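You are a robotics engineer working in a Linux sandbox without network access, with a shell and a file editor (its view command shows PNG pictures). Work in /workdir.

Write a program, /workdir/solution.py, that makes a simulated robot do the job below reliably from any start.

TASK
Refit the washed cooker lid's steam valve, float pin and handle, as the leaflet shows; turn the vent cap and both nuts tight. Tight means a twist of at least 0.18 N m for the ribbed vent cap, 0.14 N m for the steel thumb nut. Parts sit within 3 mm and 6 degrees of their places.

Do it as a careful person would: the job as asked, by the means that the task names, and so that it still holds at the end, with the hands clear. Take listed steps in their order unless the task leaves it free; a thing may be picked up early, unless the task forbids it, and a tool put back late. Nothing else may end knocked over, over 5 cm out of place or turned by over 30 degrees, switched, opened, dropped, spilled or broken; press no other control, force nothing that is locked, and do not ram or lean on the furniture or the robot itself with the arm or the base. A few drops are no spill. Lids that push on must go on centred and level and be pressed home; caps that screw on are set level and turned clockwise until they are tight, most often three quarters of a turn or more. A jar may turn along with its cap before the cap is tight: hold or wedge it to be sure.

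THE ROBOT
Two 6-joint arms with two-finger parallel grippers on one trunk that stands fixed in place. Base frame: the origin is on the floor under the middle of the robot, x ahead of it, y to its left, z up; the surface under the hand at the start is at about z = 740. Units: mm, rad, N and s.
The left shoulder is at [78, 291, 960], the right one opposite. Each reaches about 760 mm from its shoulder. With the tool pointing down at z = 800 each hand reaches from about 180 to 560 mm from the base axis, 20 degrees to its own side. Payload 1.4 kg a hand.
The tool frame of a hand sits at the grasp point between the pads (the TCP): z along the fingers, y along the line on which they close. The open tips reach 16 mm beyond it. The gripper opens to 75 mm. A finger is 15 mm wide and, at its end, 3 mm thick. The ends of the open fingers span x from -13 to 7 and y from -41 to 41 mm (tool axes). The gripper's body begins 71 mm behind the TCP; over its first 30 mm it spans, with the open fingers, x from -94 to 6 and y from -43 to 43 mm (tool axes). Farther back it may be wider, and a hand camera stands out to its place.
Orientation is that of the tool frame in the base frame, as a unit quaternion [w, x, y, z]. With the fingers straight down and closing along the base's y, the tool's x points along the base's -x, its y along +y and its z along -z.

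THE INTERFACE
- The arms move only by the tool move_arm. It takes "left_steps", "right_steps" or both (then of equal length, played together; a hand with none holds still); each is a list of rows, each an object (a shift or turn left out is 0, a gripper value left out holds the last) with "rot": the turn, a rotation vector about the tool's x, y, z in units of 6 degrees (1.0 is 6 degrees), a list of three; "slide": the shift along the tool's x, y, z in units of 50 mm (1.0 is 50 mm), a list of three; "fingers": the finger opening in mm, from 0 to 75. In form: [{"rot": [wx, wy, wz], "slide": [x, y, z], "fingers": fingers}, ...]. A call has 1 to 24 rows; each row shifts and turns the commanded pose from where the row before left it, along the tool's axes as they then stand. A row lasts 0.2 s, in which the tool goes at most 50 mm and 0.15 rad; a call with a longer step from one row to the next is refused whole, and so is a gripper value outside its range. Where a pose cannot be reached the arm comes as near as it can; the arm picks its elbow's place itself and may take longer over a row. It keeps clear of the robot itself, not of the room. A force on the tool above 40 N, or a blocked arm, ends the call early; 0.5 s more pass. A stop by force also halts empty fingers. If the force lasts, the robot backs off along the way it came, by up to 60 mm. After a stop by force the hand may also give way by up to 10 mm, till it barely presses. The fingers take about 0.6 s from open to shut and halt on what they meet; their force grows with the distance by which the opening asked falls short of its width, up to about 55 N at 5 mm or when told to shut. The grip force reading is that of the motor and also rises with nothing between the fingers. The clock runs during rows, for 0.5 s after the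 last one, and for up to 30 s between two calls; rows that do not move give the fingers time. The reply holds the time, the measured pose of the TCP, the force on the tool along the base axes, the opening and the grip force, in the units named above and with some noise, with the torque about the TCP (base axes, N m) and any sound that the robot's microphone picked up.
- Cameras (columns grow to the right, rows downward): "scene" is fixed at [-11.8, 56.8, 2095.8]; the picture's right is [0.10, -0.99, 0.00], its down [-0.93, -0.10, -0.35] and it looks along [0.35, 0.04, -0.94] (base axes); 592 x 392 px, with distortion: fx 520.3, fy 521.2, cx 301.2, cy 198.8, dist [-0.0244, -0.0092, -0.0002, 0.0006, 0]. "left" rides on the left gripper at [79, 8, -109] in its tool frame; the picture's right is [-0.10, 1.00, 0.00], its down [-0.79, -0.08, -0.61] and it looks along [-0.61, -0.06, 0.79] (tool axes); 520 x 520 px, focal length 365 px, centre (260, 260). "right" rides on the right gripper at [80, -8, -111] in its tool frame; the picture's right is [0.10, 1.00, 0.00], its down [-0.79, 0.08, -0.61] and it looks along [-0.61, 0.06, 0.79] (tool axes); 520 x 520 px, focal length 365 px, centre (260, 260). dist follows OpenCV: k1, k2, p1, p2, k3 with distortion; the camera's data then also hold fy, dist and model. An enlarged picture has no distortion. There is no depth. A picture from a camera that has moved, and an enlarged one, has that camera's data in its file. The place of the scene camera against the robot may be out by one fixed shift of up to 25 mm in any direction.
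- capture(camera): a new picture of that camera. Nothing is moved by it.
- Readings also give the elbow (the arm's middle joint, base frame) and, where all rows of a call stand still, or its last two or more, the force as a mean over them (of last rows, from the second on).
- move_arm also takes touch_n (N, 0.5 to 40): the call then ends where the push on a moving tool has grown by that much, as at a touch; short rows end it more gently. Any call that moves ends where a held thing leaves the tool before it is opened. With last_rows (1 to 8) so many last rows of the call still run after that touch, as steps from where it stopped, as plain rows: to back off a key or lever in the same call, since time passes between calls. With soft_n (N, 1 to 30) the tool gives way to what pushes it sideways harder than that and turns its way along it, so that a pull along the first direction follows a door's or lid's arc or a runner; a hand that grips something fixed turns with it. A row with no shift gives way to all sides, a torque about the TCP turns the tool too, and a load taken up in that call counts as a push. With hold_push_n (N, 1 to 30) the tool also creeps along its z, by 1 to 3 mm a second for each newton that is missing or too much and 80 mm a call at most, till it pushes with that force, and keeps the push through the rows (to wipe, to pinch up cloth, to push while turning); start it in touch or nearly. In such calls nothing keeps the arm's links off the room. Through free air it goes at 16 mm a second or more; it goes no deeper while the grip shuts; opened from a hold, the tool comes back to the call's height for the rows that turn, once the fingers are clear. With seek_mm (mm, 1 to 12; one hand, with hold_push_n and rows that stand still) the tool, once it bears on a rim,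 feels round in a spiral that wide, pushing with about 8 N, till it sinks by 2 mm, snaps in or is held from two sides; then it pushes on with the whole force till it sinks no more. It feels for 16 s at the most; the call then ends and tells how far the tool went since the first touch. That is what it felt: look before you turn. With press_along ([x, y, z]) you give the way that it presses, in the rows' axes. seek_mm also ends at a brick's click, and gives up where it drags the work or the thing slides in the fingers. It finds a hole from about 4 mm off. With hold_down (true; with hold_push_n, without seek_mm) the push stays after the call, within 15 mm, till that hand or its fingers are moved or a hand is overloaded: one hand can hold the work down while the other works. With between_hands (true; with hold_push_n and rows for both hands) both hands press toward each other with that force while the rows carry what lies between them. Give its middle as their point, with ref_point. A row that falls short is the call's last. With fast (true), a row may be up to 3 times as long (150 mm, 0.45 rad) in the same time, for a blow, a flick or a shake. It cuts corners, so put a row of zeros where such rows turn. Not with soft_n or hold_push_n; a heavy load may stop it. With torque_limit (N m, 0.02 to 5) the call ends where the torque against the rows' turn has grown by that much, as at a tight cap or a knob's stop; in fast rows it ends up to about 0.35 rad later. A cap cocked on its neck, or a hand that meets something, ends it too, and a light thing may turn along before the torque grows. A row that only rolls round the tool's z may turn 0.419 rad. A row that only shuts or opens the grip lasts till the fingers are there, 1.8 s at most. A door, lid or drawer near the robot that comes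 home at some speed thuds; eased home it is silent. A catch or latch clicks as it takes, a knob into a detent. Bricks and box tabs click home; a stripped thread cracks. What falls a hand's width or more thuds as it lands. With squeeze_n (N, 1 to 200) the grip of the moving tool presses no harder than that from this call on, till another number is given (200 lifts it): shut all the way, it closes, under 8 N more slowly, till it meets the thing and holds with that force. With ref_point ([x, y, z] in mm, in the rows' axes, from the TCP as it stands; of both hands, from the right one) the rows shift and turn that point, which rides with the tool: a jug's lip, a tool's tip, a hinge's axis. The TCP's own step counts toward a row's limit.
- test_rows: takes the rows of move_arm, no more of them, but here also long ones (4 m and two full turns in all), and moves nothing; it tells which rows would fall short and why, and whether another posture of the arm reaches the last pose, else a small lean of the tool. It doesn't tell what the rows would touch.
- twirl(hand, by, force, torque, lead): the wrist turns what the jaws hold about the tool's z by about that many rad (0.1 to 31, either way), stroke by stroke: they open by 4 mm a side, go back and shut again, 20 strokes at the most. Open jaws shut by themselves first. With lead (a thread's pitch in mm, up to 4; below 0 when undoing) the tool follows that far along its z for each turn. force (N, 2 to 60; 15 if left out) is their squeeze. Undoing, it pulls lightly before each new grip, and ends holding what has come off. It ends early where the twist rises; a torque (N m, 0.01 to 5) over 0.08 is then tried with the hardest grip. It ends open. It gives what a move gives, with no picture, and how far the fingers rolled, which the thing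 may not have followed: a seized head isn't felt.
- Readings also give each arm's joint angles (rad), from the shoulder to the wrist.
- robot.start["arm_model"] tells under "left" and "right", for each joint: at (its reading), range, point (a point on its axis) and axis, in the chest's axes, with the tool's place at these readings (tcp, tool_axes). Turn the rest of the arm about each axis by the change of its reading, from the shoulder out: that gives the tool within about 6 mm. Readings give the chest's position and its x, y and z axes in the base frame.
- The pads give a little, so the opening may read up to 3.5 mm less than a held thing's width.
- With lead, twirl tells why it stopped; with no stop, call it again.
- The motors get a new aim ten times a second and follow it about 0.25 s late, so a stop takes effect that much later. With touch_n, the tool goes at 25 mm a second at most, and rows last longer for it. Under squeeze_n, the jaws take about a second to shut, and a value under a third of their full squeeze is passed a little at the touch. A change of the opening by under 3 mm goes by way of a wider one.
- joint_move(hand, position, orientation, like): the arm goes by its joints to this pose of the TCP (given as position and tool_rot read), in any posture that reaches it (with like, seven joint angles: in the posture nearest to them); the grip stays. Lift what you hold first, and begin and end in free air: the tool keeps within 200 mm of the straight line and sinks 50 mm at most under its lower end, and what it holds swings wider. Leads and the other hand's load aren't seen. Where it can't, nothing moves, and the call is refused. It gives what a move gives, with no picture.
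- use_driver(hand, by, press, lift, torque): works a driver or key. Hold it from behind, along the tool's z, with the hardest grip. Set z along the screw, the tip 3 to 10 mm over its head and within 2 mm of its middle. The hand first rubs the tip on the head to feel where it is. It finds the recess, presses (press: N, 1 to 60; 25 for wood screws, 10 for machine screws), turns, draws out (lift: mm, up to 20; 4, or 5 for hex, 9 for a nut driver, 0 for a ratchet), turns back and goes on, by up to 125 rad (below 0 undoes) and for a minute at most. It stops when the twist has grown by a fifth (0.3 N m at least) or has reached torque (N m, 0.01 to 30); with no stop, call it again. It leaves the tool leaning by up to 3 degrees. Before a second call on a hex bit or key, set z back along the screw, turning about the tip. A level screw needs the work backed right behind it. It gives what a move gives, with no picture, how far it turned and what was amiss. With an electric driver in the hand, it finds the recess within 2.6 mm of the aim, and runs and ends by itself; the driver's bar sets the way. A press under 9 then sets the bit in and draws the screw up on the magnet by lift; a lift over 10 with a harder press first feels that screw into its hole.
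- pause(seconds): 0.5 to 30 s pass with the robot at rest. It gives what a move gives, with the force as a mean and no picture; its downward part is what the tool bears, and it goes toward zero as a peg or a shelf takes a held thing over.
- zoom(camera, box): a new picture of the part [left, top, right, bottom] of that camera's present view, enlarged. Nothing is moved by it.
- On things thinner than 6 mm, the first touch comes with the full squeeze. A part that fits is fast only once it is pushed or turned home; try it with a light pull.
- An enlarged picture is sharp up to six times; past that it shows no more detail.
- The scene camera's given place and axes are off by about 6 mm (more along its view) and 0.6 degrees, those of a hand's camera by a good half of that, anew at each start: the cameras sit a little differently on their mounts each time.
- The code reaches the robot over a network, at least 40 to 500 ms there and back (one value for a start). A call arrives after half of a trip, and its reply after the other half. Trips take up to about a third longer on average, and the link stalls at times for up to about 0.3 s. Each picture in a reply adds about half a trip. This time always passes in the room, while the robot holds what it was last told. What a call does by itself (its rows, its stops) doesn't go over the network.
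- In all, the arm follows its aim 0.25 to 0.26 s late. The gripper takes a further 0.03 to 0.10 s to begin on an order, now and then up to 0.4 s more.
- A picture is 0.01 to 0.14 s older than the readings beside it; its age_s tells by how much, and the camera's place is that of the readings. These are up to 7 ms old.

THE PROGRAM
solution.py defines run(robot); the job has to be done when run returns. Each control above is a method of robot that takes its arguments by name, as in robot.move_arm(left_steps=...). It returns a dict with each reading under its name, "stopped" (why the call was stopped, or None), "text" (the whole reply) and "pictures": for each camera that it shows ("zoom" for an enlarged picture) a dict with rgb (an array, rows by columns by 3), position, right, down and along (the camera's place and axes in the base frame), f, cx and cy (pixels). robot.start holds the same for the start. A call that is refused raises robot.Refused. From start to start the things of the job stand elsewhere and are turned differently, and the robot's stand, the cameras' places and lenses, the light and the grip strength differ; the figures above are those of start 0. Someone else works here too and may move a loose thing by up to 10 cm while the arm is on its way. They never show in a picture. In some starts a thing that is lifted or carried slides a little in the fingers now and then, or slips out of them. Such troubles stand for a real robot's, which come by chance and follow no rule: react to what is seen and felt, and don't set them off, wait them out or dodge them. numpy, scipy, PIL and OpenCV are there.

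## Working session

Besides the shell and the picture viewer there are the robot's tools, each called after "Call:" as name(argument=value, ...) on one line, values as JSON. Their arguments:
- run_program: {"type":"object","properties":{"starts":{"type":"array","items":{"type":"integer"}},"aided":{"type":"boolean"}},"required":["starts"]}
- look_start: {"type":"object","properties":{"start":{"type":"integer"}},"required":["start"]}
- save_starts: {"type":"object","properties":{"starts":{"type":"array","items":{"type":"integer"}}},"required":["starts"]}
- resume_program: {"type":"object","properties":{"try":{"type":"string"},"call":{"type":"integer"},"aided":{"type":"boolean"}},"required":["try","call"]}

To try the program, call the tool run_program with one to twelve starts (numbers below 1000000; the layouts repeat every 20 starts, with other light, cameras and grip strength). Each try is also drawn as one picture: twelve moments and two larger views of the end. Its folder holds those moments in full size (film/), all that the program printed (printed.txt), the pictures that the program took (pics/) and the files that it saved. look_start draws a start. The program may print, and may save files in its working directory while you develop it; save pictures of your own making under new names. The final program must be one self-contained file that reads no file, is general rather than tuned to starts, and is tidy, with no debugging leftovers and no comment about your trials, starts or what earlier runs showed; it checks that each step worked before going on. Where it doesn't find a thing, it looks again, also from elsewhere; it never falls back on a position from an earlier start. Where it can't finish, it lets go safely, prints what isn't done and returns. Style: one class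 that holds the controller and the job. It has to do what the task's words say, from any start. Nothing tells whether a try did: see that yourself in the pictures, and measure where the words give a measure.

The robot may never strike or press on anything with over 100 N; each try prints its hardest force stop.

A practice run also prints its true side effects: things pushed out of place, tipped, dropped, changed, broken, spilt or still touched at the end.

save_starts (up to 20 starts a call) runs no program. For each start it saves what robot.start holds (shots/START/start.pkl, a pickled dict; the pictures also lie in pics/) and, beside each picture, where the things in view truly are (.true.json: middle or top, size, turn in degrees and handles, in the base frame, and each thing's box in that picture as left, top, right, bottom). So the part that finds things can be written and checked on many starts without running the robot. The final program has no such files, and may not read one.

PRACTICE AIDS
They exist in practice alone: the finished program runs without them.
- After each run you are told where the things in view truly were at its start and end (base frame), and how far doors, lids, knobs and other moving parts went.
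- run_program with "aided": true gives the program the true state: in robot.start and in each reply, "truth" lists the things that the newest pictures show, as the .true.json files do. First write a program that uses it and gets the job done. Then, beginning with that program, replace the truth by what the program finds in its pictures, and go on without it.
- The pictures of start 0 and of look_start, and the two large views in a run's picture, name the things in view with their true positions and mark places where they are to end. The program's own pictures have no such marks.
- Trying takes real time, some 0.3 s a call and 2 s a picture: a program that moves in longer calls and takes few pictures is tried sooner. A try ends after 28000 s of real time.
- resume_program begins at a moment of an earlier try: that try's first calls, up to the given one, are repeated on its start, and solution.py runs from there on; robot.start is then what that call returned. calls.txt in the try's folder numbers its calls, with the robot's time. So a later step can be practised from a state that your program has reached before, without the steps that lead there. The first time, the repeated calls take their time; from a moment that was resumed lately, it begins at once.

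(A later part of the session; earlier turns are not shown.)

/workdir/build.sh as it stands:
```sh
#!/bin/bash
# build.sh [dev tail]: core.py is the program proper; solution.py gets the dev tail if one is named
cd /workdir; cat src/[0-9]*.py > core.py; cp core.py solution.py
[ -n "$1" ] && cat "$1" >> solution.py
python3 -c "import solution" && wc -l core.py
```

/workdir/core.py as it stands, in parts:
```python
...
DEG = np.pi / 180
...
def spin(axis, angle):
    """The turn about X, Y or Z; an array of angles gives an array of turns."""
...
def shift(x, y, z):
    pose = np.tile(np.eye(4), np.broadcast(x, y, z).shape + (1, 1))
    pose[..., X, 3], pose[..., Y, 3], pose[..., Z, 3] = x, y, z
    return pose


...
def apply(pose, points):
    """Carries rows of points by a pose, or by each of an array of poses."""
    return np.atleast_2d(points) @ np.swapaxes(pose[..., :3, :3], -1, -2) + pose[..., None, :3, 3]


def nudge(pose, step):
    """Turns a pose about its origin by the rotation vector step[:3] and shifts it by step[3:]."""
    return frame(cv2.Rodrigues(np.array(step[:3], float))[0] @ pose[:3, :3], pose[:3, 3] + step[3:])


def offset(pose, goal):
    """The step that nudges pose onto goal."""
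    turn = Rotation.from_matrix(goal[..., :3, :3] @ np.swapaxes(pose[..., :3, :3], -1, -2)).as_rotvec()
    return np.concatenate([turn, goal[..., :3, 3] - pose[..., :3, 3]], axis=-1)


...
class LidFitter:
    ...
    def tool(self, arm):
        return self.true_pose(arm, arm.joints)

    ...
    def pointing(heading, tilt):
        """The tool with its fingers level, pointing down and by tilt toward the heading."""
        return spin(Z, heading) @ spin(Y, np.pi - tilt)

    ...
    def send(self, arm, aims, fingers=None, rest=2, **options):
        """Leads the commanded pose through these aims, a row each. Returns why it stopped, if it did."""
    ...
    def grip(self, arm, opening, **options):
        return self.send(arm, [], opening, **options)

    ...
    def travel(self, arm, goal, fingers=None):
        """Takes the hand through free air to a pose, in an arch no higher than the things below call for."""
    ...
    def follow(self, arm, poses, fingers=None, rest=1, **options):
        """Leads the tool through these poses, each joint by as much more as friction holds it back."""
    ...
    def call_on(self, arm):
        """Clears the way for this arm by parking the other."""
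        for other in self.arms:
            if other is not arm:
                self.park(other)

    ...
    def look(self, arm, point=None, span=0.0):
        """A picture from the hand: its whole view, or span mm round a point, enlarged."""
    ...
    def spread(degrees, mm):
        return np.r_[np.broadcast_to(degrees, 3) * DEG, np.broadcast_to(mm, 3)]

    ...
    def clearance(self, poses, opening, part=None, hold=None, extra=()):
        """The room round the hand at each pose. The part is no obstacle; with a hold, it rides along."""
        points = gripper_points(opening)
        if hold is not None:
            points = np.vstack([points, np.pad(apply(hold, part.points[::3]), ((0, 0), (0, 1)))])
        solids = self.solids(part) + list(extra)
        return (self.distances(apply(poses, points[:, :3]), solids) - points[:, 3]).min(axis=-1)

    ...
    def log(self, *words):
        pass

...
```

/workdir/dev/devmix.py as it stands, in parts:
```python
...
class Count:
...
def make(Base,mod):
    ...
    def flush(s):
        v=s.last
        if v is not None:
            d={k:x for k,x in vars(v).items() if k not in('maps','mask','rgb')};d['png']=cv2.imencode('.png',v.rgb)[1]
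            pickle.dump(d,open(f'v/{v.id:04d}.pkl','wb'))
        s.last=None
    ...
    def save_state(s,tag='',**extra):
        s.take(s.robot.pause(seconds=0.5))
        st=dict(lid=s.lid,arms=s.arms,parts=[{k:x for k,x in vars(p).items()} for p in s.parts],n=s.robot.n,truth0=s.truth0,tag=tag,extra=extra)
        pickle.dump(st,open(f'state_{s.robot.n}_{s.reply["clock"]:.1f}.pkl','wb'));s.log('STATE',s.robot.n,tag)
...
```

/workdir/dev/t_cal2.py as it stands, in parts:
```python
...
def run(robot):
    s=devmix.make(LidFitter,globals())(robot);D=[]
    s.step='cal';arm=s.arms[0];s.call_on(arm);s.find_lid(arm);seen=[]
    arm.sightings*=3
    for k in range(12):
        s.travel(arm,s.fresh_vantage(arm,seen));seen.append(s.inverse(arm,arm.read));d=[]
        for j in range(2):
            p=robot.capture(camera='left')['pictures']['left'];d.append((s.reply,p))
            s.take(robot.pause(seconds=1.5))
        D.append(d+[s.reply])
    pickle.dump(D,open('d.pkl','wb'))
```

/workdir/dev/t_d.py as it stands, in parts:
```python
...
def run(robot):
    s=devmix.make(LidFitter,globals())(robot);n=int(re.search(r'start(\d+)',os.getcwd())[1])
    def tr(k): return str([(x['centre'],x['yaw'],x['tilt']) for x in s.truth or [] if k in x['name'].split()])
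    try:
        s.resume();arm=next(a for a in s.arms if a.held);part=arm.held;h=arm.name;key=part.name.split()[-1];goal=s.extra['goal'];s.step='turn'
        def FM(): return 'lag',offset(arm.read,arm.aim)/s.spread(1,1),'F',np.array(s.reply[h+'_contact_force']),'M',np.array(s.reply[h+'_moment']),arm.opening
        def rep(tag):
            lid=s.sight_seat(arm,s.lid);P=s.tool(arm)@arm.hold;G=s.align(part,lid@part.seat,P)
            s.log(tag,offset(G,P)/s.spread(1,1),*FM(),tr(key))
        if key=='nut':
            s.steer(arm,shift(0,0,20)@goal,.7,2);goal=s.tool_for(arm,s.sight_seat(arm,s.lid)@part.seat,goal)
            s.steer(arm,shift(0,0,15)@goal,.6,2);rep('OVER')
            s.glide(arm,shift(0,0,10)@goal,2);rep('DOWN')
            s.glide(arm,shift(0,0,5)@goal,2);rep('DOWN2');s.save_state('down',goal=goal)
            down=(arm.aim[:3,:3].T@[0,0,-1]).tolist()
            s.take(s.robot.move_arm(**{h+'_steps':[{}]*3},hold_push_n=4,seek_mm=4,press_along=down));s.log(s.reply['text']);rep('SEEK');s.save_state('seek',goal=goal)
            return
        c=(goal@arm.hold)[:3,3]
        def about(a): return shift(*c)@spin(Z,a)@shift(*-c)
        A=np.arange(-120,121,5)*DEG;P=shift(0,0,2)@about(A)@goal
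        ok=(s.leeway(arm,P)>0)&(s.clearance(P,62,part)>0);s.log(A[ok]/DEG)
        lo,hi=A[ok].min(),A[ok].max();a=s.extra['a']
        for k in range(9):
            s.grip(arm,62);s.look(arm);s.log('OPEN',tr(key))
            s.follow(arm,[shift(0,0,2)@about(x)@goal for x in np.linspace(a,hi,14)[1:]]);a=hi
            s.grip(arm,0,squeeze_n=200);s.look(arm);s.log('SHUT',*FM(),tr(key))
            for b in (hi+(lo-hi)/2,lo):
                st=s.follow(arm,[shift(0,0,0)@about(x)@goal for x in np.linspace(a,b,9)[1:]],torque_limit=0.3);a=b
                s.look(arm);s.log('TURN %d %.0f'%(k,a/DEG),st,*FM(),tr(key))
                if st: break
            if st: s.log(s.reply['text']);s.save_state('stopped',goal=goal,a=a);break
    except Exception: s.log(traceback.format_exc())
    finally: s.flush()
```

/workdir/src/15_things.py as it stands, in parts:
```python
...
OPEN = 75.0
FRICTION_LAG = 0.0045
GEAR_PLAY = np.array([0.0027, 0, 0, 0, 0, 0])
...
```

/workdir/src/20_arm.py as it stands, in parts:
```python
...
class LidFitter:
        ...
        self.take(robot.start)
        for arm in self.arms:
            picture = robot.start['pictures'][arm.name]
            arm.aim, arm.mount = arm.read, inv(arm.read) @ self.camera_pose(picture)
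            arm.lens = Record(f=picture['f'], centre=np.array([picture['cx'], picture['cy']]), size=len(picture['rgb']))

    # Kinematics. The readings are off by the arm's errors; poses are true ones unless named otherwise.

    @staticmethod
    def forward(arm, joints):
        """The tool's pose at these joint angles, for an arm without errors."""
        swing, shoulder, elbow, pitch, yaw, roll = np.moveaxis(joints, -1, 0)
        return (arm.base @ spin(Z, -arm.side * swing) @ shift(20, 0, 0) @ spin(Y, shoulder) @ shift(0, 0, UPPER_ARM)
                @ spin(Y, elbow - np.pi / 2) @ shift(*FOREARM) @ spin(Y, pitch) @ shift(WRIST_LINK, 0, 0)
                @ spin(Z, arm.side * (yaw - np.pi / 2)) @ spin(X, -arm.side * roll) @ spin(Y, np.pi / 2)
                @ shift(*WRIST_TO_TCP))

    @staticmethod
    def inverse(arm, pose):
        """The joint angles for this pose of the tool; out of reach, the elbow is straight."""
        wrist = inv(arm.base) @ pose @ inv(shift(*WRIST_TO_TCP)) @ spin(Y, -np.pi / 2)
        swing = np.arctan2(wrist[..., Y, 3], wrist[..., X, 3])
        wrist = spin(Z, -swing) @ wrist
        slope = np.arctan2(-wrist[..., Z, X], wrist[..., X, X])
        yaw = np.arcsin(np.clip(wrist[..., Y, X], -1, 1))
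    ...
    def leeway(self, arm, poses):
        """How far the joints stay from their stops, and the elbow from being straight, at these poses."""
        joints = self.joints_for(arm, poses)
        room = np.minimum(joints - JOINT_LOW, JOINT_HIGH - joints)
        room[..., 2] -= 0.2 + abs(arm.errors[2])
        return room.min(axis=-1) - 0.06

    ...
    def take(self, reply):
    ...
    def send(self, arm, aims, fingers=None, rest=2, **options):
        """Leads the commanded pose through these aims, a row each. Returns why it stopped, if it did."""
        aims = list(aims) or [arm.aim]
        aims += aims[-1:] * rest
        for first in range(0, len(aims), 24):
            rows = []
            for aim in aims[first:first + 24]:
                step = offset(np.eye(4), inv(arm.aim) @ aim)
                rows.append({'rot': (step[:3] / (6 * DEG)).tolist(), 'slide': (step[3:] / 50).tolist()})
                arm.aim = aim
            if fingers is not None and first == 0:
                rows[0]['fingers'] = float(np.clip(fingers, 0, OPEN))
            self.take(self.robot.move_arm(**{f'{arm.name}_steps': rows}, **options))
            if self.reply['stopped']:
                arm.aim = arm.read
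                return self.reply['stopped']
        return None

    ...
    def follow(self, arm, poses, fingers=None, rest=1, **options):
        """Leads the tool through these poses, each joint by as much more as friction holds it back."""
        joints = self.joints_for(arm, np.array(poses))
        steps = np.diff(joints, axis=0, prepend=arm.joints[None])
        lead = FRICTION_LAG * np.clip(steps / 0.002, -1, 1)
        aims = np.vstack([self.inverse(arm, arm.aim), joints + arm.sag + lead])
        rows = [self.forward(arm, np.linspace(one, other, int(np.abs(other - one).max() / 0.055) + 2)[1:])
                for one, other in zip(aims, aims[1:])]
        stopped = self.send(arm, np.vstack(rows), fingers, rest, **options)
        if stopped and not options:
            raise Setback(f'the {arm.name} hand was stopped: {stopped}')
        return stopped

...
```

Call:
resume_program(try="runs/017_start21", call=160, aided=true)

```text
start 21: the program ran to its end; ended at 324 s after 20 calls; force stops 0; side effects: rl nut0 is still touched; picture: runs/023_start21/film.png
truly, at the start (base frame, mm): orange sealing ring middle [598.0, 134.0, 756.0], turned -119.0 degrees; steam valve body middle [354.0, 288.0, 754.0], turned 135.0 degrees; steel valve ball middle [357.0, 378.0, 748.0], turned 177.0 degrees; red float pin middle [392.0, 236.0, 751.0], turned 0.0 degrees; bow handle middle [510.0, -198.0, 772.0], turned 0.0 degrees; ribbed vent cap middle [614.0, 318.0, 771.0], turned -139.0 degrees; steel thumb nut middle [388.0, -223.0, 747.0], turned -8.0 degrees; steel thumb nut middle [589.0, -255.0, 759.0], turned -141.0 degrees; spare cooker lid middle [515.0, -33.0, 776.0], turned -90.0 degrees; grey work board middle [560.0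, 97.0, 755.0], turned -90.0 degrees
truly, at the end (base frame, mm): orange sealing ring middle [598.0, 134.0, 756.0], turned -119.0 degrees; steam valve body middle [354.0, 288.0, 754.0], turned 135.0 degrees; steel valve ball middle [357.0, 378.0, 748.0], turned 177.0 degrees; bow handle middle [475.0, -32.0, 798.0], turned 89.0 degrees; ribbed vent cap middle [614.0, 318.0, 771.0], turned -139.0 degrees; steel thumb nut middle [476.0, 40.0, 798.0], turned 26.0 degrees; spare cooker lid middle [515.0, -33.0, 776.0], turned -90.0 degrees; grey work board middle [560.0, 97.0, 755.0], turned -90.0 degrees; lid leaflet middle [827.0, 110.0, 873.0], turned -89.0 degrees
```

```bash
cd /workdir; cut -c1-260 runs/022_start1/log.txt;  cut -c1-400 runs/023_start21/log.txt
```

```text
[0 0s] RESUME /workdir/runs/012_start1/state_238_338.4.pkl 483.1
[238 0s] [-35. -30. -25. -20. -15. -10.  -5.   0.   5.  10.  15.  20.  25.  30.  35.]
[238 0s] Traceback (most recent call last):
  File "solution.py", line 1015, in run
    lo,hi=A[ok].min(),A[ok].max();a=s.extra['a']
                                    ~~~~~~~^^^^^
KeyError: 'a'

[0 0s] RESUME /workdir/runs/017_start21/state_160_290.4.pkl 285.2
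[161 2s]    steer [ 0.02  0.01  0.06 -0.75 -0.26 -1.06] sag [ 0.11  4.34 -7.45  2.03 -2.3  -1.15]
[162 5s]    steer [ 0.02  0.   -0.03 -0.48 -0.08  1.73] sag [ 0.27  3.14 -4.25 -0.76 -2.52 -1.36]
[164 9s] hold left nut 0.53 [-0.23  0.31  0.09 -1.42  0.17  2.11] [ 5.29  0.17 22.35]
[164 10s] lid 0.79 0.82 [ 0.1   0.07  0.05 -0.04  1.44  0.06]
[165 13s]    steer [ 0.47 -0.39 -0.02  1.08  0.8   3.83] sag [ 0.42  1.48 -3.9   0.45 -2.51 -0.99]
[166 16s]    steer [ 0.1  -0.46  0.05  1.48  0.    3.18] sag [ 0.08 -1.72 -2.21 -1.61 -3.41 -0.89]
[167 18s]    steer [ 0.08 -0.19  0.03  0.07 -0.34  0.81] sag [-0.19 -4.17 -2.33 -1.85 -2.25 -1.93]
[169 22s] hold left nut 0.5 [-0.17  0.1   0.06 -0.06  0.07  0.12] [ 5.23  0.23 22.47]
[169 23s] lid 0.79 0.83 [ 0.12  0.01  0.09 -0.5   2.05  0.05]
[169 23s] OVER [-0.1   0.46  0.    0.36 -0.17 14.13] lag [ 0.45 -1.06  0.37  2.38  1.36  6.35] F [-0.7 -0.3 -1.1] M [-0.02  0.02  0.01] 20.2 [([476.0, 39.0, 806.0], 29.0, 0), ([589.0, -255.0, 759.0], -141.0, 0)]
[172 32s] hold left nut 0.5 [-0.04  0.18  0.02  0.11 -0.01 -0.08] [ 5.34  0.22 22.39]
[172 33s] lid 0.81 0.83 [ 0.07  0.12  0.09 -0.54  2.    0.05]
[172 33s] DOWN [-0.2   0.47  0.    0.19 -0.47  9.46] lag [ 0.48 -0.63  0.25  0.99  1.2   2.72] F [2.2 1.8 0.3] M [-0.03  0.04 -0.01] 20.2 [([476.0, 38.0, 801.0], 29.0, 0), ([589.0, -255.0, 759.0], -141.0, 0)]
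[175 43s] hold left nut 0.51 [ 0.01  0.05  0.01  0.1  -0.   -0.14] [ 5.44  0.22 22.24]
[175 44s] lid 0.81 0.81 [ 0.14  0.05 -0.01 -0.56  1.68 -0.35]
[175 44s] DOWN2 [-0.18  0.37  0.    0.15 -0.42  7.12] lag [ 0.31 -0.37  0.36  0.92  1.07 -0.21] F [-0.5 -0.3 -0.2] M [-0.03  0.06 -0.01] 20.2 [([476.0, 38.0, 799.0], 29.0, 0), ([589.0, -255.0, 759.0], -141.0, 0)]
[176 49s] STATE 176 down
[177 99s] clock: 320.3
left_position: [268.3, 413.9, 979.6]
left_tool_rot: [0.069, -0.248, 0.966, 0.02]
left_contact_force: [-0.2, -0.2, -0.5]
left_mean force: [0.25, 0.0, -0.07]
left_moment: [0.01, -0.01, 0.02]
left_opening: 75.0
left_finger_force: 0.0
left_joint angles: [-0.497, -0.098, 0.0, 1.904, 1.192, 1.576, 0.005]
left_elbow: [54.9, 297.9, 1222.5]
right_position: [470.9, 39.9, 814.6]
right_tool_rot: [0.218, -0.479, 0.839, 0.137]
right_contact_force: [-3.6, 0.0, 5.1]
right_mean force: [-0.56, 1.04, 5.68]
right_moment: [-0.06, 0.01, 0.03]
right_opening: 19.6
right_finger_force: 58.9
right_joint angles: [0.653, 0.867, 0.0, 1.285, 0.51, 1.363, -0.333]
right_elbow: [236.9, -163.9, 1129.7]
right joints allow a turn about the tool's z of: [2.443, -1.745]
the right tool went since the first touch: [0.1, 0.1, -0.6]
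chest position: [-0.2, 0.0, 960.0]
chest axes: [[1.0, 0.0, 0.0001], [0.0, 1.0, 0.0], [-0.0001, 0.0, 1.0]]
[179 104s] hold left nut 0.52 [-0.09  6.31  0.05  1.12 -0.03 -0.91] [ 6.56  0.19 21.33]
[179 105s] lid 0.8 0.83 [-0.06  0.22 -0.3  -0.   -0.49 -1.89]
[179 105s] SEEK [-0.06  0.14  0.    0.15  0.36  6.03] lag [-5.02  2.96 -2.16 -0.38  4.07  2.49] F [-3.6  0.   5.1] M [-0.06  0.01  0.03] 19.6 [([476.0, 40.0, 798.0], 26.0, 0), ([589.0, -255.0, 759.0], -141.0, 0)]
[180 110s] STATE 180 seek
```

```bash
cd /workdir; rm -f runs/01[0-6]_*/state_*; python3 - <<'E'
t=open('dev/t_d.py').read()
a=t.index("        if key=='nut':");b=t.index("        c=(goal@arm.hold)[:3,3]\n")
t=t[:a]+t[b:]
t=t.replace("a=s.extra['a']","a=s.extra.get('a',0);w=50 if key=='cap' else 20;z=0 if key=='cap' else 6")
t=t.replace("s.clearance(P,62,part)","s.clearance(P,arm.opening+10,part)")
i=t.index("        for k in range(9):");j=t.index("    except Exception")
t=t[:i]+"""        for k in range(24):
            if k or key=='cap':
                s.grip(arm,w+11,rest=0)
                s.follow(arm,[shift(0,0,z+1)@about(x)@goal for x in np.linspace(a,hi,int((hi-a)/(6*DEG))+2)[1:]]);a=hi
                s.grip(arm,0,squeeze_n=200,rest=0);s.log('SHUT',*FM())
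            st=s.follow(arm,[shift(0,0,z)@about(x)@goal for x in np.linspace(a,lo,int((a-lo)/(5*DEG))+2)[1:]],torque_limit=0.3 if key=='cap' else .2);a=lo
            s.look(arm);s.log('TURN %d'%k,st,*FM(),tr(key))
            if key=='nut': z=max(0,min(x['centre'][2] for x in s.truth if 'nut' in x['name'] and x['centre'][2]>780)-791.5)
            if st:
                s.log(s.reply['text']);s.save_state('stopped',goal=goal,a=a);rep('STOP');s.log(offset(goal,s.tool(arm))/s.spread(1,1));break
"""+t[j:]
open('dev/t_d.py','w').write(t)
E
./build.sh dev/t_d.py
```

```text
990 core.py
```

Call:
resume_program(try="runs/021_start1", call=326, aided=true)

```text
start 1: the program ran to its end; ended at 516 s after 15 calls; force stops 0; side effects: rl cap is still touched; picture: runs/024_start1/film.png
truly, at the start (base frame, mm): orange sealing ring middle [598.0, 134.0, 756.0], turned -119.0 degrees; steam valve body middle [354.0, 288.0, 754.0], turned 135.0 degrees; steel valve ball middle [357.0, 378.0, 748.0], turned 177.0 degrees; red float pin middle [392.0, 236.0, 751.0], turned 0.0 degrees; bow handle middle [510.0, -198.0, 772.0], turned 0.0 degrees; ribbed vent cap middle [614.0, 318.0, 771.0], turned -139.0 degrees; steel thumb nut middle [388.0, -223.0, 747.0], turned -8.0 degrees; steel thumb nut middle [589.0, -255.0, 759.0], turned -141.0 degrees; spare cooker lid middle [515.0, -33.0, 776.0], turned -90.0 degrees; grey work board middle [560.0, 97.0, 755.0], turned -90.0 degrees
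truly, at the end (base frame, mm): orange sealing ring middle [555.0, 2.0, 783.0], turned -134.0 degrees; red float pin middle [392.0, 236.0, 751.0], turned 0.0 degrees; bow handle middle [510.0, -198.0, 772.0], turned 0.0 degrees; ribbed vent cap middle [555.0, 2.0, 806.0], turned -170.0 degrees; steel thumb nut middle [388.0, -223.0, 747.0], turned -8.0 degrees; steel thumb nut middle [589.0, -255.0, 759.0], turned -141.0 degrees; spare cooker lid middle [515.0, -33.0, 777.0], turned -90.0 degrees; grey work board middle [560.0, 97.0, 755.0], turned -90.0 degrees; lid leaflet middle [827.0, 110.0, 873.0], turned -89.0 degrees
```

Call:
resume_program(try="runs/023_start21", call=176, aided=true)

```text
start 21: the program ran to its end; ended at 626 s after 87 calls; force stops 0; side effects: none; picture: runs/025_start21/film.png
truly, at the start (base frame, mm): orange sealing ring middle [598.0, 134.0, 756.0], turned -119.0 degrees; steam valve body middle [354.0, 288.0, 754.0], turned 135.0 degrees; steel valve ball middle [357.0, 378.0, 748.0], turned 177.0 degrees; red float pin middle [392.0, 236.0, 751.0], turned 0.0 degrees; bow handle middle [510.0, -198.0, 772.0], turned 0.0 degrees; ribbed vent cap middle [614.0, 318.0, 771.0], turned -139.0 degrees; steel thumb nut middle [388.0, -223.0, 747.0], turned -8.0 degrees; steel thumb nut middle [589.0, -255.0, 759.0], turned -141.0 degrees; spare cooker lid middle [515.0, -33.0, 776.0], turned -90.0 degrees; grey work board middle [560.0, 97.0, 755.0], turned -90.0 degrees
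truly, at the end (base frame, mm): orange sealing ring middle [598.0, 134.0, 756.0], turned -119.0 degrees; steam valve body middle [354.0, 288.0, 754.0], turned 135.0 degrees; steel valve ball middle [357.0, 378.0, 748.0], turned 177.0 degrees; red float pin middle [555.0, -87.0, 790.0], turned -46.0 degrees; bow handle middle [475.0, -33.0, 798.0], turned 90.0 degrees; ribbed vent cap middle [614.0, 318.0, 771.0], turned -140.0 degrees; steel thumb nut middle [474.0, 39.0, 794.0], turned 84.0 degrees; spare cooker lid middle [515.0, -33.0, 776.0], turned -89.0 degrees; grey work board middle [560.0, 97.0, 755.0], turned -90.0 degrees; lid leaflet middle [827.0, 110.0, 873.0], turned -89.0 degrees
```

```bash
cd /workdir; cut -c1-260 runs/024_start1/log.txt | grep -v '^left_\|^chest\|^right_'; cut -c1-260 runs/025_start21/log.txt | grep -v '^left_\|^chest\|^right_'
```

```text
[0 0s] RESUME /workdir/runs/017_start1/state_236_321.2.pkl 483.1
[236 0s] [-35. -30. -25. -20. -15. -10.  -5.   0.   5.  10.  15.  20.  25.  30.]
[239 12s] SHUT lag [ 0.82 -0.24  5.02 -2.37 -3.7  -4.49] F [ 1.  -0.2  0.3] M [ 0.07  0.11 -0.02] 50.0
[242 38s] TURN 0 None lag [ -3.    -7.7    4.7   26.06 -12.31  30.55] F [ 3.6 -1.9  0.7] M [-0.04 -0.12 -0.01] 50.0 [([556.0, 1.0, 806.0], -111.0, 1)]
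[245 52s] SHUT lag [ 0.52 -0.34  4.81 -1.97 -3.7  -2.79] F [ 1.  -0.7  0.9] M [ 0.05  0.06 -0.07] 49.6
[247 78s]   CALL move_arm stopped: stopped in row 5 (left hand): the torque grew by the amount asked; the commanded pose is now the measured one | ["left joints allow a turn about the tool's z of: [1.396, 0.0]", 'stopped in row 5 (left hand): the torque grew b
[248 80s] TURN 1 stopped in row 5 (left hand): the torque grew by the amount asked; the commanded pose is now the measured one lag [0. 0. 0. 0. 0. 0.] F [ 3.5 -0.9  0.9] M [-0.21 -0.03 -0.03] 49.6 [([555.0, 2.0, 805.0], -171.0, 0)]
[248 80s] clock: 514.3
left joints allow a turn about the tool's z of: [1.396, 0.0]
stopped in row 5 (left hand): the torque grew by the amount asked; the commanded pose is now the measured one
[249 83s] STATE 249 stopped
[251 86s] hold vent cap 0.72 [ 0.22  1.57 -0.17  4.25 -0.07  3.9 ] [20.5  -0.13 29.31]
[251 87s] lid 0.2 0.23 [ 0.11  0.02 -0.01 -0.75  0.04 -1.88]
[251 87s] Traceback (most recent call last):
  File "solution.py", line 1017, in run
    s.log(s.reply['text']);s.save_state('stopped',goal=goal,a=a);rep('STOP');s.log(offset(goal,s.tool(arm))/s.spread(1,1));break
                                                                 ~~~^^^^^^^^
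  File "solution.py", line 1001, in rep
    lid=s.sight_seat(arm,s.lid);P=s.tool(arm)@arm.hold;G=s.align(part,lid@part.seat,P)
  File "solution.py", line 950, in sight_seat
    raise Setback('the lid is not to be made out')
<run_path>.Setback: the lid is not to be made out

[0 0s] RESUME /workdir/runs/023_start21/state_176_302.6.pkl 302.3
[176 0s] [-95. -90. -85. -80. -75. -70. -65. -60. -55. -50. -45. -40. -35. -30. -25. -20. -15. -10.  -5.   0.   5.  10.  15.  20.  25.  30.  35.  40.  45.  50.  55.]
[179 41s] TURN 0 None lag [ 0.05 -0.23 -0.32  0.71  1.1   1.78] F [0.7 0.1 0.8] M [-0.11  0.18  0.09] 20.1 [([475.0, 40.0, 798.0], -67.0, 0), ([589.0, -255.0, 759.0], -141.0, 0)]
[184 60s] SHUT lag [-0.04 -0.09  0.32  1.06  0.15 -1.41] F [-2.7 -1.7 -0.1] M [ 0.11 -0.09 -0.01] 19.7
[188 115s] TURN 1 None lag [ 0.28 -0.19 -0.17  0.19  0.41 -2.02] F [-5.5 -6.1  0.5] M [ 0.08 -0.13  0.1 ] 19.7 [([476.0, 40.0, 797.0], 144.0, 0), ([589.0, -255.0, 759.0], -141.0, 0)]
[193 134s] SHUT lag [ 0.03  0.02  0.27  1.18 -0.93 -2.01] F [7.9 5.9 1.7] M [-0.04  0.02  0.02] 20.2
[197 186s] TURN 2 None lag [ 0.42  0.26 -0.04 -0.2   1.43 -2.32] F [-2.9 -3.5  0.2] M [-0.04  0.02  0.05] 20.1 [([475.0, 39.0, 797.0], -3.0, 0), ([589.0, -255.0, 759.0], -141.0, 0)]
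[202 205s] SHUT lag [ 0.01  0.04  0.18  2.28 -2.23 -1.91] F [-3.6 -3.5  0.6] M [ 0.01 -0.11  0.04] 20.6
[206 253s] TURN 3 None lag [ 0.61  0.07 -0.1  -0.    1.43 -2.42] F [-3.8 -5.  -0.3] M [-0.07 -0.01  0.02] 20.3 [([474.0, 39.0, 796.0], -151.0, 0), ([589.0, -255.0, 759.0], -141.0, 0)]
[211 275s] SHUT lag [ 0.03  0.02  0.27  2.69 -2.92 -0.21] F [-3.5 -1.7 -0.4] M [ 0.04 -0.13 -0.06] 20.6
[215 325s] TURN 4 None lag [ 0.82  0.62 -0.18 -0.49  2.54 -1.02] F [-3.6 -4.9  0.2] M [-0.16  0.05  0.  ] 20.6 [([474.0, 39.0, 796.0], 60.0, 0), ([589.0, -255.0, 759.0], -141.0, 0)]
[220 347s] SHUT lag [ 0.03  0.02  0.27  3.99 -3.52 -1.11] F [-2.7 -1.9  0.1] M [-0.02 -0.06 -0.01] 20.8
[224 401s] TURN 5 None lag [ 1.05  0.66 -0.04 -1.89  2.84 -1.22] F [-6.6 -8.5  1.1] M [ 0.01 -0.04  0.04] 20.7 [([474.0, 40.0, 796.0], -90.0, 0), ([589.0, -255.0, 759.0], -141.0, 0)]
[229 420s] SHUT lag [ 0.25  0.18  0.13  4.59 -4.82 -1.91] F [-3.4 -1.7  0.5] M [ 0.05 -0.05 -0.02] 19.8
[233 465s] TURN 6 None lag [ 1.15  1.    0.09 -2.39  2.54 -2.02] F [-7.  -8.7 -0.6] M [-0.02  0.04  0.01] 19.7 [([474.0, 40.0, 795.0], 118.0, 0), ([589.0, -255.0, 759.0], -141.0, 0)]
[238 490s] SHUT lag [-0.17  0.16  0.22  4.2  -5.2  -1.31] F [0.5 1.4 0.7] M [ 0.02 -0.14 -0.05] 20.0
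[242 540s] TURN 7 None lag [ 1.37  1.17 -0.1  -2.48  2.96 -1.72] F [-0.5 -3.6  0.7] M [-0.17  0.17  0.08] 20.0 [([474.0, 40.0, 795.0], -33.0, 0), ([589.0, -255.0, 759.0], -141.0, 0)]
[247 567s] SHUT lag [ 0.03  0.43  0.35  4.8  -6.1   0.29] F [1.7 1.3 0.2] M [-0.17  0.19 -0.01] 19.7
[251 616s] TURN 8 None lag [ 1.24  1.21 -0.02 -2.48  3.36 -0.42] F [ 1.  -1.8 -0.2] M [-0.16  0.14  0.05] 19.8 [([474.0, 40.0, 794.0], 177.0, 0), ([589.0, -255.0, 759.0], -141.0, 0)]
[256 642s] SHUT lag [-0.35  0.18 -0.03  5.91 -8.39 -1.11] F [2.5 2.5 0.2] M [-0.06  0.07  0.02] 16.9
[259 683s]   CALL move_arm stopped: stopped in row 9 (right hand): the held thing left the tool; the commanded pose is now the measured one | ["right joints allow a turn about the tool's z of: [0.873, -0.698]", 'stopped in row 9 (right hand): the held thing le
[260 685s] TURN 9 stopped in row 9 (right hand): the held thing left the tool; the commanded pose is now the measured one lag [0. 0. 0. 0. 0. 0.] F [1.7 1.5 0. ] M [-0.02 -0.06 -0.04] 0.0 [([474.0, 39.0, 794.0], 84.0, 0)]
[260 685s] clock: 623.0
right joints allow a turn about the tool's z of: [0.873, -0.698]
stopped in row 9 (right hand): the held thing left the tool; the commanded pose is now the measured one
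[261 687s] STATE 261 stopped
[263 690s] hold left nut 0.08 [-0.14 -2.23  0.05  3.67 -2.04  2.89] [ 9.11 -1.82 25.13]
[263 690s] Traceback (most recent call last):
  File "solution.py", line 1017, in run
    s.log(s.reply['text']);s.save_state('stopped',goal=goal,a=a);rep('STOP');s.log(offset(goal,s.tool(arm))/s.spread(1,1));break
                                                                 ~~~^^^^^^^^
  File "solution.py", line 1001, in rep
    lid=s.sight_seat(arm,s.lid);P=s.tool(arm)@arm.hold;G=s.align(part,lid@part.seat,P)
  File "solution.py", line 943, in sight_seat
    self.check_hold(arm, views[1])
    ~~~~~~~~~~~~~~~^^^^^^^^^^^^^^^
  File "solution.py", line 931, in check_hold
    raise Setback(f'the {part.name} is not to be seen in the fingers')
<run_path>.Setback: the left nut is not to be seen in the fingers
```

```bash
cd /workdir; cat > dev/t_e.py <<'E'

import sys,os,re,traceback; sys.path.insert(0,'/workdir/dev')
import devmix,truthinit
def run(robot):
    s=devmix.make(LidFitter,globals())(robot);n=int(re.search(r'start(\d+)',os.getcwd())[1]);arm=s.arms[1]
    def lag(): return offset(arm.read,arm.aim)/s.spread(1,1)
    try:
        s.call_on(arm);G=shift(475,40,850)@s.pointing(60*DEG,30*DEG);s.travel(arm,G,30)
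        if n==0:
            for k in range(8):
                A=arm.aim;s.send(arm,[A@shift(0,.274*i,0) for i in range(1,25)],rest=0);s.send(arm,[A@shift(0,.274*24*(1-i/20),0) for i in range(1,21)],rest=0);s.log(lag())
        else:
            c=apply(G,(0,0,12.5))[0]
            def about(a): return shift(*c)@spin(Z,a)@shift(*-c)
            lo,hi=-95*DEG,55*DEG
            s.follow(arm,[about(x)@G for x in np.linspace(0,hi,10)])
            for k in range(8):
                s.follow(arm,[about(x)@G for x in np.linspace(hi,lo,31)[1:]],**(dict(torque_limit=.5) if n==2 else {}));s.log('lo',lag())
                s.follow(arm,[about(x)@G for x in np.linspace(lo,hi,27 if n<3 else 31)[1:]]);s.log('   hi',lag())
    except Exception: s.log(traceback.format_exc())
    finally: s.flush()
E
./build.sh dev/t_e.py
```

```text
990 core.py
```

Call:
run_program(starts=[0,1,2,3])

```text
start 0: the program ran to its end; ended at 91 s after 20 calls; force stops 0; side effects: none; picture: runs/026_start0/film.png
truly, at the start (base frame, mm): orange sealing ring middle [334.0, 97.0, 744.0], turned -85.0 degrees; steam valve body middle [637.0, 426.0, 766.0], turned -74.0 degrees; steel valve ball middle [426.0, 461.0, 748.0], turned 12.0 degrees; red float pin middle [405.0, 407.0, 748.0], turned 89.0 degrees; bow handle middle [472.0, -286.0, 760.0], turned -148.0 degrees; ribbed vent cap middle [676.0, 314.0, 771.0], turned -179.0 degrees; steel thumb nut middle [534.0, -176.0, 759.0], turned -73.0 degrees; steel thumb nut middle [397.0, 31.0, 747.0], turned 97.0 degrees; spare cooker lid middle [565.0, 17.0, 776.0], turned -90.0 degrees; grey work board middle [610.0, 147.0, 755.0], turned -90.0 degrees
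truly, at the end (base frame, mm): orange sealing ring middle [334.0, 97.0, 744.0], turned -85.0 degrees; steam valve body middle [637.0, 426.0, 766.0], turned -74.0 degrees; steel valve ball middle [426.0, 461.0, 748.0], turned 12.0 degrees; red float pin middle [405.0, 407.0, 748.0], turned 89.0 degrees; bow handle middle [472.0, -286.0, 760.0], turned -148.0 degrees; ribbed vent cap middle [676.0, 314.0, 771.0], turned -179.0 degrees; steel thumb nut middle [534.0, -176.0, 759.0], turned -73.0 degrees; steel thumb nut middle [397.0, 31.0, 747.0], turned 97.0 degrees; spare cooker lid middle [565.0, 17.0, 776.0], turned -90.0 degrees; grey work board middle [610.0, 147.0, 755.0], turned -90.0 degrees; lid leaflet middle [876.0, 141.0, 873.0], turned -91.0 degrees

start 1: the program ran to its end; ended at 272 s after 54 calls; force stops 0; side effects: none; picture: runs/026_start1/film.png
truly, at the start (base frame, mm): orange sealing ring middle [598.0, 134.0, 756.0], turned -119.0 degrees; steam valve body middle [354.0, 288.0, 754.0], turned 135.0 degrees; steel valve ball middle [357.0, 378.0, 748.0], turned 177.0 degrees; red float pin middle [392.0, 236.0, 751.0], turned 0.0 degrees; bow handle middle [510.0, -198.0, 772.0], turned 0.0 degrees; ribbed vent cap middle [614.0, 318.0, 771.0], turned -139.0 degrees; steel thumb nut middle [388.0, -223.0, 747.0], turned -8.0 degrees; steel thumb nut middle [589.0, -255.0, 759.0], turned -141.0 degrees; spare cooker lid middle [515.0, -33.0, 776.0], turned -90.0 degrees; grey work board middle [560.0, 97.0, 755.0], turned -90.0 degrees
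truly, at the end (base frame, mm): orange sealing ring middle [598.0, 134.0, 756.0], turned -119.0 degrees; steam valve body middle [354.0, 288.0, 754.0], turned 135.0 degrees; red float pin middle [392.0, 236.0, 751.0], turned 0.0 degrees; bow handle middle [510.0, -198.0, 772.0], turned 0.0 degrees; steel thumb nut middle [388.0, -223.0, 747.0], turned -8.0 degrees; steel thumb nut middle [589.0, -255.0, 759.0], turned -141.0 degrees; spare cooker lid middle [515.0, -33.0, 776.0], turned -90.0 degrees; grey work board middle [560.0, 97.0, 755.0], turned -90.0 degrees; lid leaflet middle [827.0, 110.0, 873.0], turned -89.0 degrees

start 2: the program ran to its end; ended at 274 s after 54 calls; force stops 0; side effects: none; picture: runs/026_start2/film.png
truly, at the start (base frame, mm): orange sealing ring middle [280.0, -19.0, 744.0], turned 29.0 degrees; steam valve body middle [603.0, 105.0, 766.0], turned 92.0 degrees; steel valve ball middle [595.0, 294.0, 760.0], turned 46.0 degrees; red float pin middle [435.0, 359.0, 763.0], turned 87.0 degrees; bow handle middle [386.0, -328.0, 760.0], turned -93.0 degrees; ribbed vent cap middle [529.0, 85.0, 771.0], turned -45.0 degrees; steel thumb nut middle [500.0, -288.0, 759.0], turned 69.0 degrees; steel thumb nut middle [596.0, -380.0, 759.0], turned -29.0 degrees; spare cooker lid middle [515.0, -133.0, 776.0], turned -90.0 degrees; grey work board middle [560.0, -3.0, 755.0], turned -90.0 degrees
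truly, at the end (base frame, mm): orange sealing ring middle [280.0, -19.0, 744.0], turned 29.0 degrees; steam valve body middle [603.0, 105.0, 766.0], turned 92.0 degrees; steel valve ball middle [595.0, 294.0, 760.0], turned 46.0 degrees; red float pin middle [435.0, 359.0, 763.0], turned 87.0 degrees; bow handle middle [386.0, -328.0, 760.0], turned -93.0 degrees; ribbed vent cap middle [529.0, 85.0, 771.0], turned -45.0 degrees; steel thumb nut middle [500.0, -288.0, 759.0], turned 69.0 degrees; steel thumb nut middle [596.0, -380.0, 759.0], turned -29.0 degrees; grey work board middle [560.0, -3.0, 755.0], turned -90.0 degrees; spare cooker lid middle [515.0, -133.0, 776.0], turned -90.0 degrees; lid leaflet middle [825.0, -3.0, 873.0], turned -90.0 degrees

start 3: the program ran to its end; ended at 285 s after 54 calls; force stops 0; side effects: none; picture: runs/026_start3/film.png
truly, at the start (base frame, mm): orange sealing ring middle [497.0, 178.0, 756.0], turned -36.0 degrees; steam valve body middle [467.0, 330.0, 766.0], turned -42.0 degrees; steel valve ball middle [535.0, 487.0, 760.0], turned -17.0 degrees; red float pin middle [352.0, 140.0, 751.0], turned 28.0 degrees; bow handle middle [378.0, -133.0, 769.0], turned 171.0 degrees; ribbed vent cap middle [629.0, 362.0, 771.0], turned -178.0 degrees; steel thumb nut middle [593.0, -202.0, 759.0], turned -8.0 degrees; steel thumb nut middle [400.0, -193.0, 750.0], turned -118.0 degrees
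truly, at the end (base frame, mm): orange sealing ring middle [497.0, 178.0, 756.0], turned -36.0 degrees; steam valve body middle [467.0, 330.0, 766.0], turned -42.0 degrees; steel valve ball middle [535.0, 487.0, 760.0], turned -17.0 degrees; red float pin middle [352.0, 140.0, 751.0], turned 28.0 degrees; bow handle middle [378.0, -133.0, 769.0], turned 171.0 degrees; ribbed vent cap middle [629.0, 362.0, 771.0], turned -178.0 degrees; steel thumb nut middle [593.0, -202.0, 759.0], turned -8.0 degrees; spare cooker lid middle [515.0, 17.0, 776.0], turned -90.0 degrees; grey work board middle [560.0, 147.0, 755.0], turned -90.0 degrees; lid leaflet middle [827.0, 159.0, 873.0], turned -91.0 degrees
```

```bash
cd /workdir; for i in 0 1 2 3; do echo == $i; cut -c1-150 runs/026_start$i/log.txt; done
```

```text
== 0
[6 18s] [-0.13  0.31  0.02  1.2  -1.1  -1.7 ]
[8 27s] [-0.17  0.16 -0.02  2.8  -1.8   0.  ]
[10 35s] [-0.22  0.25 -0.    3.3  -3.   -1.  ]
[12 44s] [ 0.03 -0.11 -0.16  6.8  -2.8   2.6 ]
[14 52s] [-0.13 -0.07 -0.17  7.2  -3.8   1.8 ]
[16 61s] [-0.15 -0.09 -0.08  7.8  -4.    1.1 ]
[18 70s] [-0.1   0.1  -0.19  8.   -4.9   0.7 ]
[20 79s] [-0.11  0.06 -0.03  9.4  -5.3   0.7 ]
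== 1
[9 33s] lo [ 0.56 -0.83 -0.17  2.67  2.62  9.25]
[12 48s]    hi [-0.74  1.2   0.26 -4.33 -5.17  8.01]
[15 64s] lo [-2.33  2.12  0.19 -8.83 -7.08 -3.15]
[18 82s]    hi [ 0.84 -0.93  0.19  3.17 -0.37 17.81]
[21 100s] lo [-1.37  1.26 -0.25 -3.93 -8.68 10.35]
[24 118s]    hi [ 0.42 -0.4   0.47  3.17 -0.97  9.31]
[27 134s] lo [-1.33  1.05  0.28 -5.23 -7.38 12.85]
[30 152s]    hi [ 0.36 -0.19  0.26  4.07 -2.77  7.81]
[33 168s] lo [ -2.22   1.86   0.38  -5.73 -10.78   4.95]
[36 185s]    hi [-0.38  0.86  0.83 -1.83 -4.77  3.41]
[39 201s] lo [ -1.86   1.59   0.12  -5.13 -10.68   9.55]
[42 219s]    hi [-0.01  0.36  0.77  1.57 -3.47  2.01]
[45 235s] lo [-2.17  1.73  0.52 -5.03 -9.88  5.65]
[48 248s]    hi [ 0.05  0.19  0.82  2.37 -4.47  8.61]
[51 262s] lo [ -1.8    1.23   0.42  -3.43 -11.18  13.25]
[54 278s]    hi [ 0.04 -0.09  0.91  3.17 -4.77 11.31]
== 2
[9 31s] lo [ 0.09 -0.54  0.06  1.14  1.19  2.14]
[12 46s]    hi [ 0.04  0.14  0.38  0.23 -0.79 -0.9 ]
[15 62s] lo [-0.26  0.07 -0.19 -0.26 -0.71 -0.66]
[18 79s]    hi [-0.15  0.56  0.24 -0.07 -2.39  1.4 ]
[21 96s] lo [-1.16  0.88  0.35 -3.46 -3.81 -2.96]
[24 112s]    hi [-0.03  0.02  0.42  1.73 -1.89  3.3 ]
[27 129s] lo [-0.02 -0.27 -0.12  1.44 -1.01  2.94]
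[30 145s]    hi [ 0.15 -0.1   0.37  1.63 -2.69  4.8 ]
[33 162s] lo [-0.92  0.31  0.23  1.14 -4.21  0.14]
[36 177s]    hi [-0.03  0.02  0.42  0.83 -4.19  5.5 ]
[39 194s] lo [-0.7   0.01  0.44  2.34 -4.01  1.94]
[42 210s]    hi [-0.44  0.67  0.53  1.23 -5.89  4.5 ]
[45 226s] lo [-0.37  0.13  0.27  2.14 -4.71  7.34]
[48 241s]    hi [-0.21  0.1   0.63  0.63 -6.29  5.4 ]
[51 256s] lo [-1.63  1.41  0.43 -1.26 -9.41 -1.46]
[54 273s]    hi [-0.07 -0.06  1.    3.63 -4.29 11.1 ]
== 3
[9 34s] lo [-0.16 -0.34 -0.14  1.36  0.    4.04]
[12 51s]    hi [-1.07  1.14  0.22 -5.46 -5.22  1.91]
[15 68s] lo [-0.44 -0.14 -0.23  0.16 -1.5  -0.86]
[18 87s]    hi [-0.54  0.42  0.19 -0.76 -0.52 -0.79]
[21 104s] lo [-0.4   0.11 -0.11  0.06 -0.4   0.84]
[24 122s]    hi [ 0.   -0.23  0.13  0.24  0.38  7.11]
[27 140s] lo [-0.63  0.27 -0.45 -0.54 -1.3   1.64]
[30 157s]    hi [ 0.18 -0.21  0.21  2.34  0.78  7.01]
[33 175s] lo [-0.13 -0.24 -0.15  1.56  1.2   8.44]
[36 191s]    hi [-0.35  0.26  0.29  0.44  0.68  6.71]
[39 210s] lo [-0.33 -0.03 -0.08  1.16  0.9   6.64]
[42 223s]    hi [-0.87  0.63  0.08 -0.06 -0.72  3.61]
[45 240s] lo [-0.35 -0.31 -0.33  2.36  1.4   9.14]
[48 255s]    hi [-0.52  0.24  0.2   1.14 -0.22  5.81]
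[51 271s] lo [-0.77 -0.12  0.07  1.66  1.3   7.54]
[54 287s]    hi [-0.83  0.43  0.19  0.44  1.58  4.91]
```

```bash
cd /workdir; python3 - <<'E'
def sub(f,a,b,n=1):
    t=open(f).read();assert a in t,(f,a);open(f,'w').write(t.replace(a,b) if n==0 else t.replace(a,b,n))
A='src/20_arm.py'
sub(A,"""                step = offset(np.eye(4), inv(arm.aim) @ aim)
                rows.append({'rot': (step[:3] / (6 * DEG)).tolist(), 'slide': (step[3:] / 50).tolist()})
                arm.aim = aim
""","""                row = np.round(offset(np.eye(4), inv(arm.aim) @ aim) / ROW_UNITS, 3)
                rows.append({'rot': row[:3].tolist(), 'slide': row[3:].tolist()})
                arm.aim = arm.aim @ nudge(np.eye(4), row * ROW_UNITS)
""")
sub('src/15_things.py',"FRICTION_LAG =","ROW_UNITS = np.repeat([6 * DEG, 50.0], 3)\nFRICTION_LAG =")
sub(A,"""        rows = [self.forward(arm, np.linspace(one, other, int(np.abs(other - one).max() / 0.055) + 2)[1:])
                for one, other in zip(aims, aims[1:])]
""","""        ends = self.forward(arm, aims)
        counts = (self.lengths(offset(ends[:-1], ends[1:])) / 45).astype(int) + 2
        rows = [self.forward(arm, np.linspace(one, other, count)[1:]) for one, other, count in zip(aims, aims[1:], counts)]
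""")
sub(A,"""    @staticmethod
    def paced(poses, pace):
        \"\"\"Picks the ends of rows from a finely drawn path, slower at both its ends.\"\"\"
        steps = offset(poses[:-1], poses[1:])
        way = np.r_[0, np.cumsum(np.maximum(norm(steps[:, 3:], axis=1), 330 * norm(steps[:, :3], axis=1)))]
""","""    @staticmethod
    def lengths(steps):
        \"\"\"How long these steps are; a row takes one of up to 50.\"\"\"
        return np.maximum(norm(steps[:, 3:], axis=1), 335 * norm(steps[:, :3], axis=1))

    def paced(self, poses, pace):
        \"\"\"Picks the ends of rows from a finely drawn path, slower at both its ends.\"\"\"
        way = np.r_[0, np.cumsum(self.lengths(offset(poses[:-1], poses[1:])))]
""")
t=open('dev/t_e.py').read()
i=t.index("            for k in range(8):\n                s.follow(arm,[about");j=t.index("    except")
t=t[:i]+"""            s.log(s.leeway(arm,np.array([about(x)@G for x in (lo,0,hi)])))
            def rep(tag,x):
                P=about(x)@G;a=offset(s.tool(arm),P)/s.spread(1,1);s.take(s.robot.pause(seconds=1));s.log(tag,a,offset(s.tool(arm),P)/s.spread(1,1),'J',(s.inverse(arm,arm.aim)-s.inverse(arm,arm.read))*1e3)
            for k in range(6):
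                s.follow(arm,[about(x)@G for x in np.linspace(hi,lo,24)[1:]]);rep('lo',lo)
                s.follow(arm,[about(x)@G for x in np.linspace(lo,hi,22)[1:]]);rep('hi',hi)
"""+t[j:]
t=t.replace("for k in range(8):\n                A=","for k in range(12):\n                A=")
open('dev/t_e.py','w').write(t)
E
./build.sh dev/t_e.py
```

```text
995 core.py
```

Call:
run_program(starts=[0,1,3])

```text
start 0: the program ran to its end; ended at 131 s after 28 calls; force stops 0; side effects: none; picture: runs/027_start0/film.png
truly, at the start (base frame, mm): orange sealing ring middle [334.0, 97.0, 744.0], turned -85.0 degrees; steam valve body middle [637.0, 426.0, 766.0], turned -74.0 degrees; steel valve ball middle [426.0, 461.0, 748.0], turned 12.0 degrees; red float pin middle [405.0, 407.0, 748.0], turned 89.0 degrees; bow handle middle [472.0, -286.0, 760.0], turned -148.0 degrees; ribbed vent cap middle [676.0, 314.0, 771.0], turned -179.0 degrees; steel thumb nut middle [534.0, -176.0, 759.0], turned -73.0 degrees; steel thumb nut middle [397.0, 31.0, 747.0], turned 97.0 degrees; spare cooker lid middle [565.0, 17.0, 776.0], turned -90.0 degrees; grey work board middle [610.0, 147.0, 755.0], turned -90.0 degrees
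truly, at the end (base frame, mm): orange sealing ring middle [334.0, 97.0, 744.0], turned -85.0 degrees; steam valve body middle [637.0, 426.0, 766.0], turned -74.0 degrees; steel valve ball middle [426.0, 461.0, 748.0], turned 12.0 degrees; red float pin middle [405.0, 407.0, 748.0], turned 89.0 degrees; bow handle middle [472.0, -286.0, 760.0], turned -148.0 degrees; ribbed vent cap middle [676.0, 314.0, 771.0], turned -179.0 degrees; steel thumb nut middle [534.0, -176.0, 759.0], turned -73.0 degrees; steel thumb nut middle [397.0, 31.0, 747.0], turned 97.0 degrees; spare cooker lid middle [565.0, 17.0, 776.0], turned -90.0 degrees; grey work board middle [610.0, 147.0, 755.0], turned -90.0 degrees; lid leaflet middle [876.0, 141.0, 873.0], turned -91.0 degrees

start 1: the program ran to its end; ended at 90 s after 29 calls; force stops 0; side effects: none; picture: runs/027_start1/film.png
truly, at the start (base frame, mm): orange sealing ring middle [598.0, 134.0, 756.0], turned -119.0 degrees; steam valve body middle [354.0, 288.0, 754.0], turned 135.0 degrees; steel valve ball middle [357.0, 378.0, 748.0], turned 177.0 degrees; red float pin middle [392.0, 236.0, 751.0], turned 0.0 degrees; bow handle middle [510.0, -198.0, 772.0], turned 0.0 degrees; ribbed vent cap middle [614.0, 318.0, 771.0], turned -139.0 degrees; steel thumb nut middle [388.0, -223.0, 747.0], turned -8.0 degrees; steel thumb nut middle [589.0, -255.0, 759.0], turned -141.0 degrees; spare cooker lid middle [515.0, -33.0, 776.0], turned -90.0 degrees; grey work board middle [560.0, 97.0, 755.0], turned -90.0 degrees
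truly, at the end (base frame, mm): orange sealing ring middle [598.0, 134.0, 756.0], turned -119.0 degrees; steam valve body middle [354.0, 288.0, 754.0], turned 135.0 degrees; red float pin middle [392.0, 236.0, 751.0], turned 0.0 degrees; bow handle middle [510.0, -198.0, 772.0], turned 0.0 degrees; ribbed vent cap middle [614.0, 318.0, 771.0], turned -139.0 degrees; steel thumb nut middle [388.0, -223.0, 747.0], turned -8.0 degrees; steel thumb nut middle [589.0, -255.0, 759.0], turned -141.0 degrees; spare cooker lid middle [515.0, -33.0, 776.0], turned -90.0 degrees; grey work board middle [560.0, 97.0, 755.0], turned -90.0 degrees; lid leaflet middle [827.0, 110.0, 873.0], turned -89.0 degrees

start 3: the program ran to its end; ended at 96 s after 29 calls; force stops 0; side effects: none; picture: runs/027_start3/film.png
truly, at the start (base frame, mm): orange sealing ring middle [497.0, 178.0, 756.0], turned -36.0 degrees; steam valve body middle [467.0, 330.0, 766.0], turned -42.0 degrees; steel valve ball middle [535.0, 487.0, 760.0], turned -17.0 degrees; red float pin middle [352.0, 140.0, 751.0], turned 28.0 degrees; bow handle middle [378.0, -133.0, 769.0], turned 171.0 degrees; ribbed vent cap middle [629.0, 362.0, 771.0], turned -178.0 degrees; steel thumb nut middle [593.0, -202.0, 759.0], turned -8.0 degrees; steel thumb nut middle [400.0, -193.0, 750.0], turned -118.0 degrees
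truly, at the end (base frame, mm): orange sealing ring middle [497.0, 178.0, 756.0], turned -36.0 degrees; steam valve body middle [467.0, 330.0, 766.0], turned -42.0 degrees; steel valve ball middle [535.0, 487.0, 760.0], turned -17.0 degrees; red float pin middle [352.0, 140.0, 751.0], turned 28.0 degrees; bow handle middle [378.0, -133.0, 769.0], turned 171.0 degrees; ribbed vent cap middle [629.0, 362.0, 771.0], turned -178.0 degrees; steel thumb nut middle [593.0, -202.0, 759.0], turned -8.0 degrees; spare cooker lid middle [515.0, 17.0, 776.0], turned -90.0 degrees; grey work board middle [560.0, 147.0, 755.0], turned -90.0 degrees; lid leaflet middle [827.0, 159.0, 873.0], turned -91.0 degrees
```

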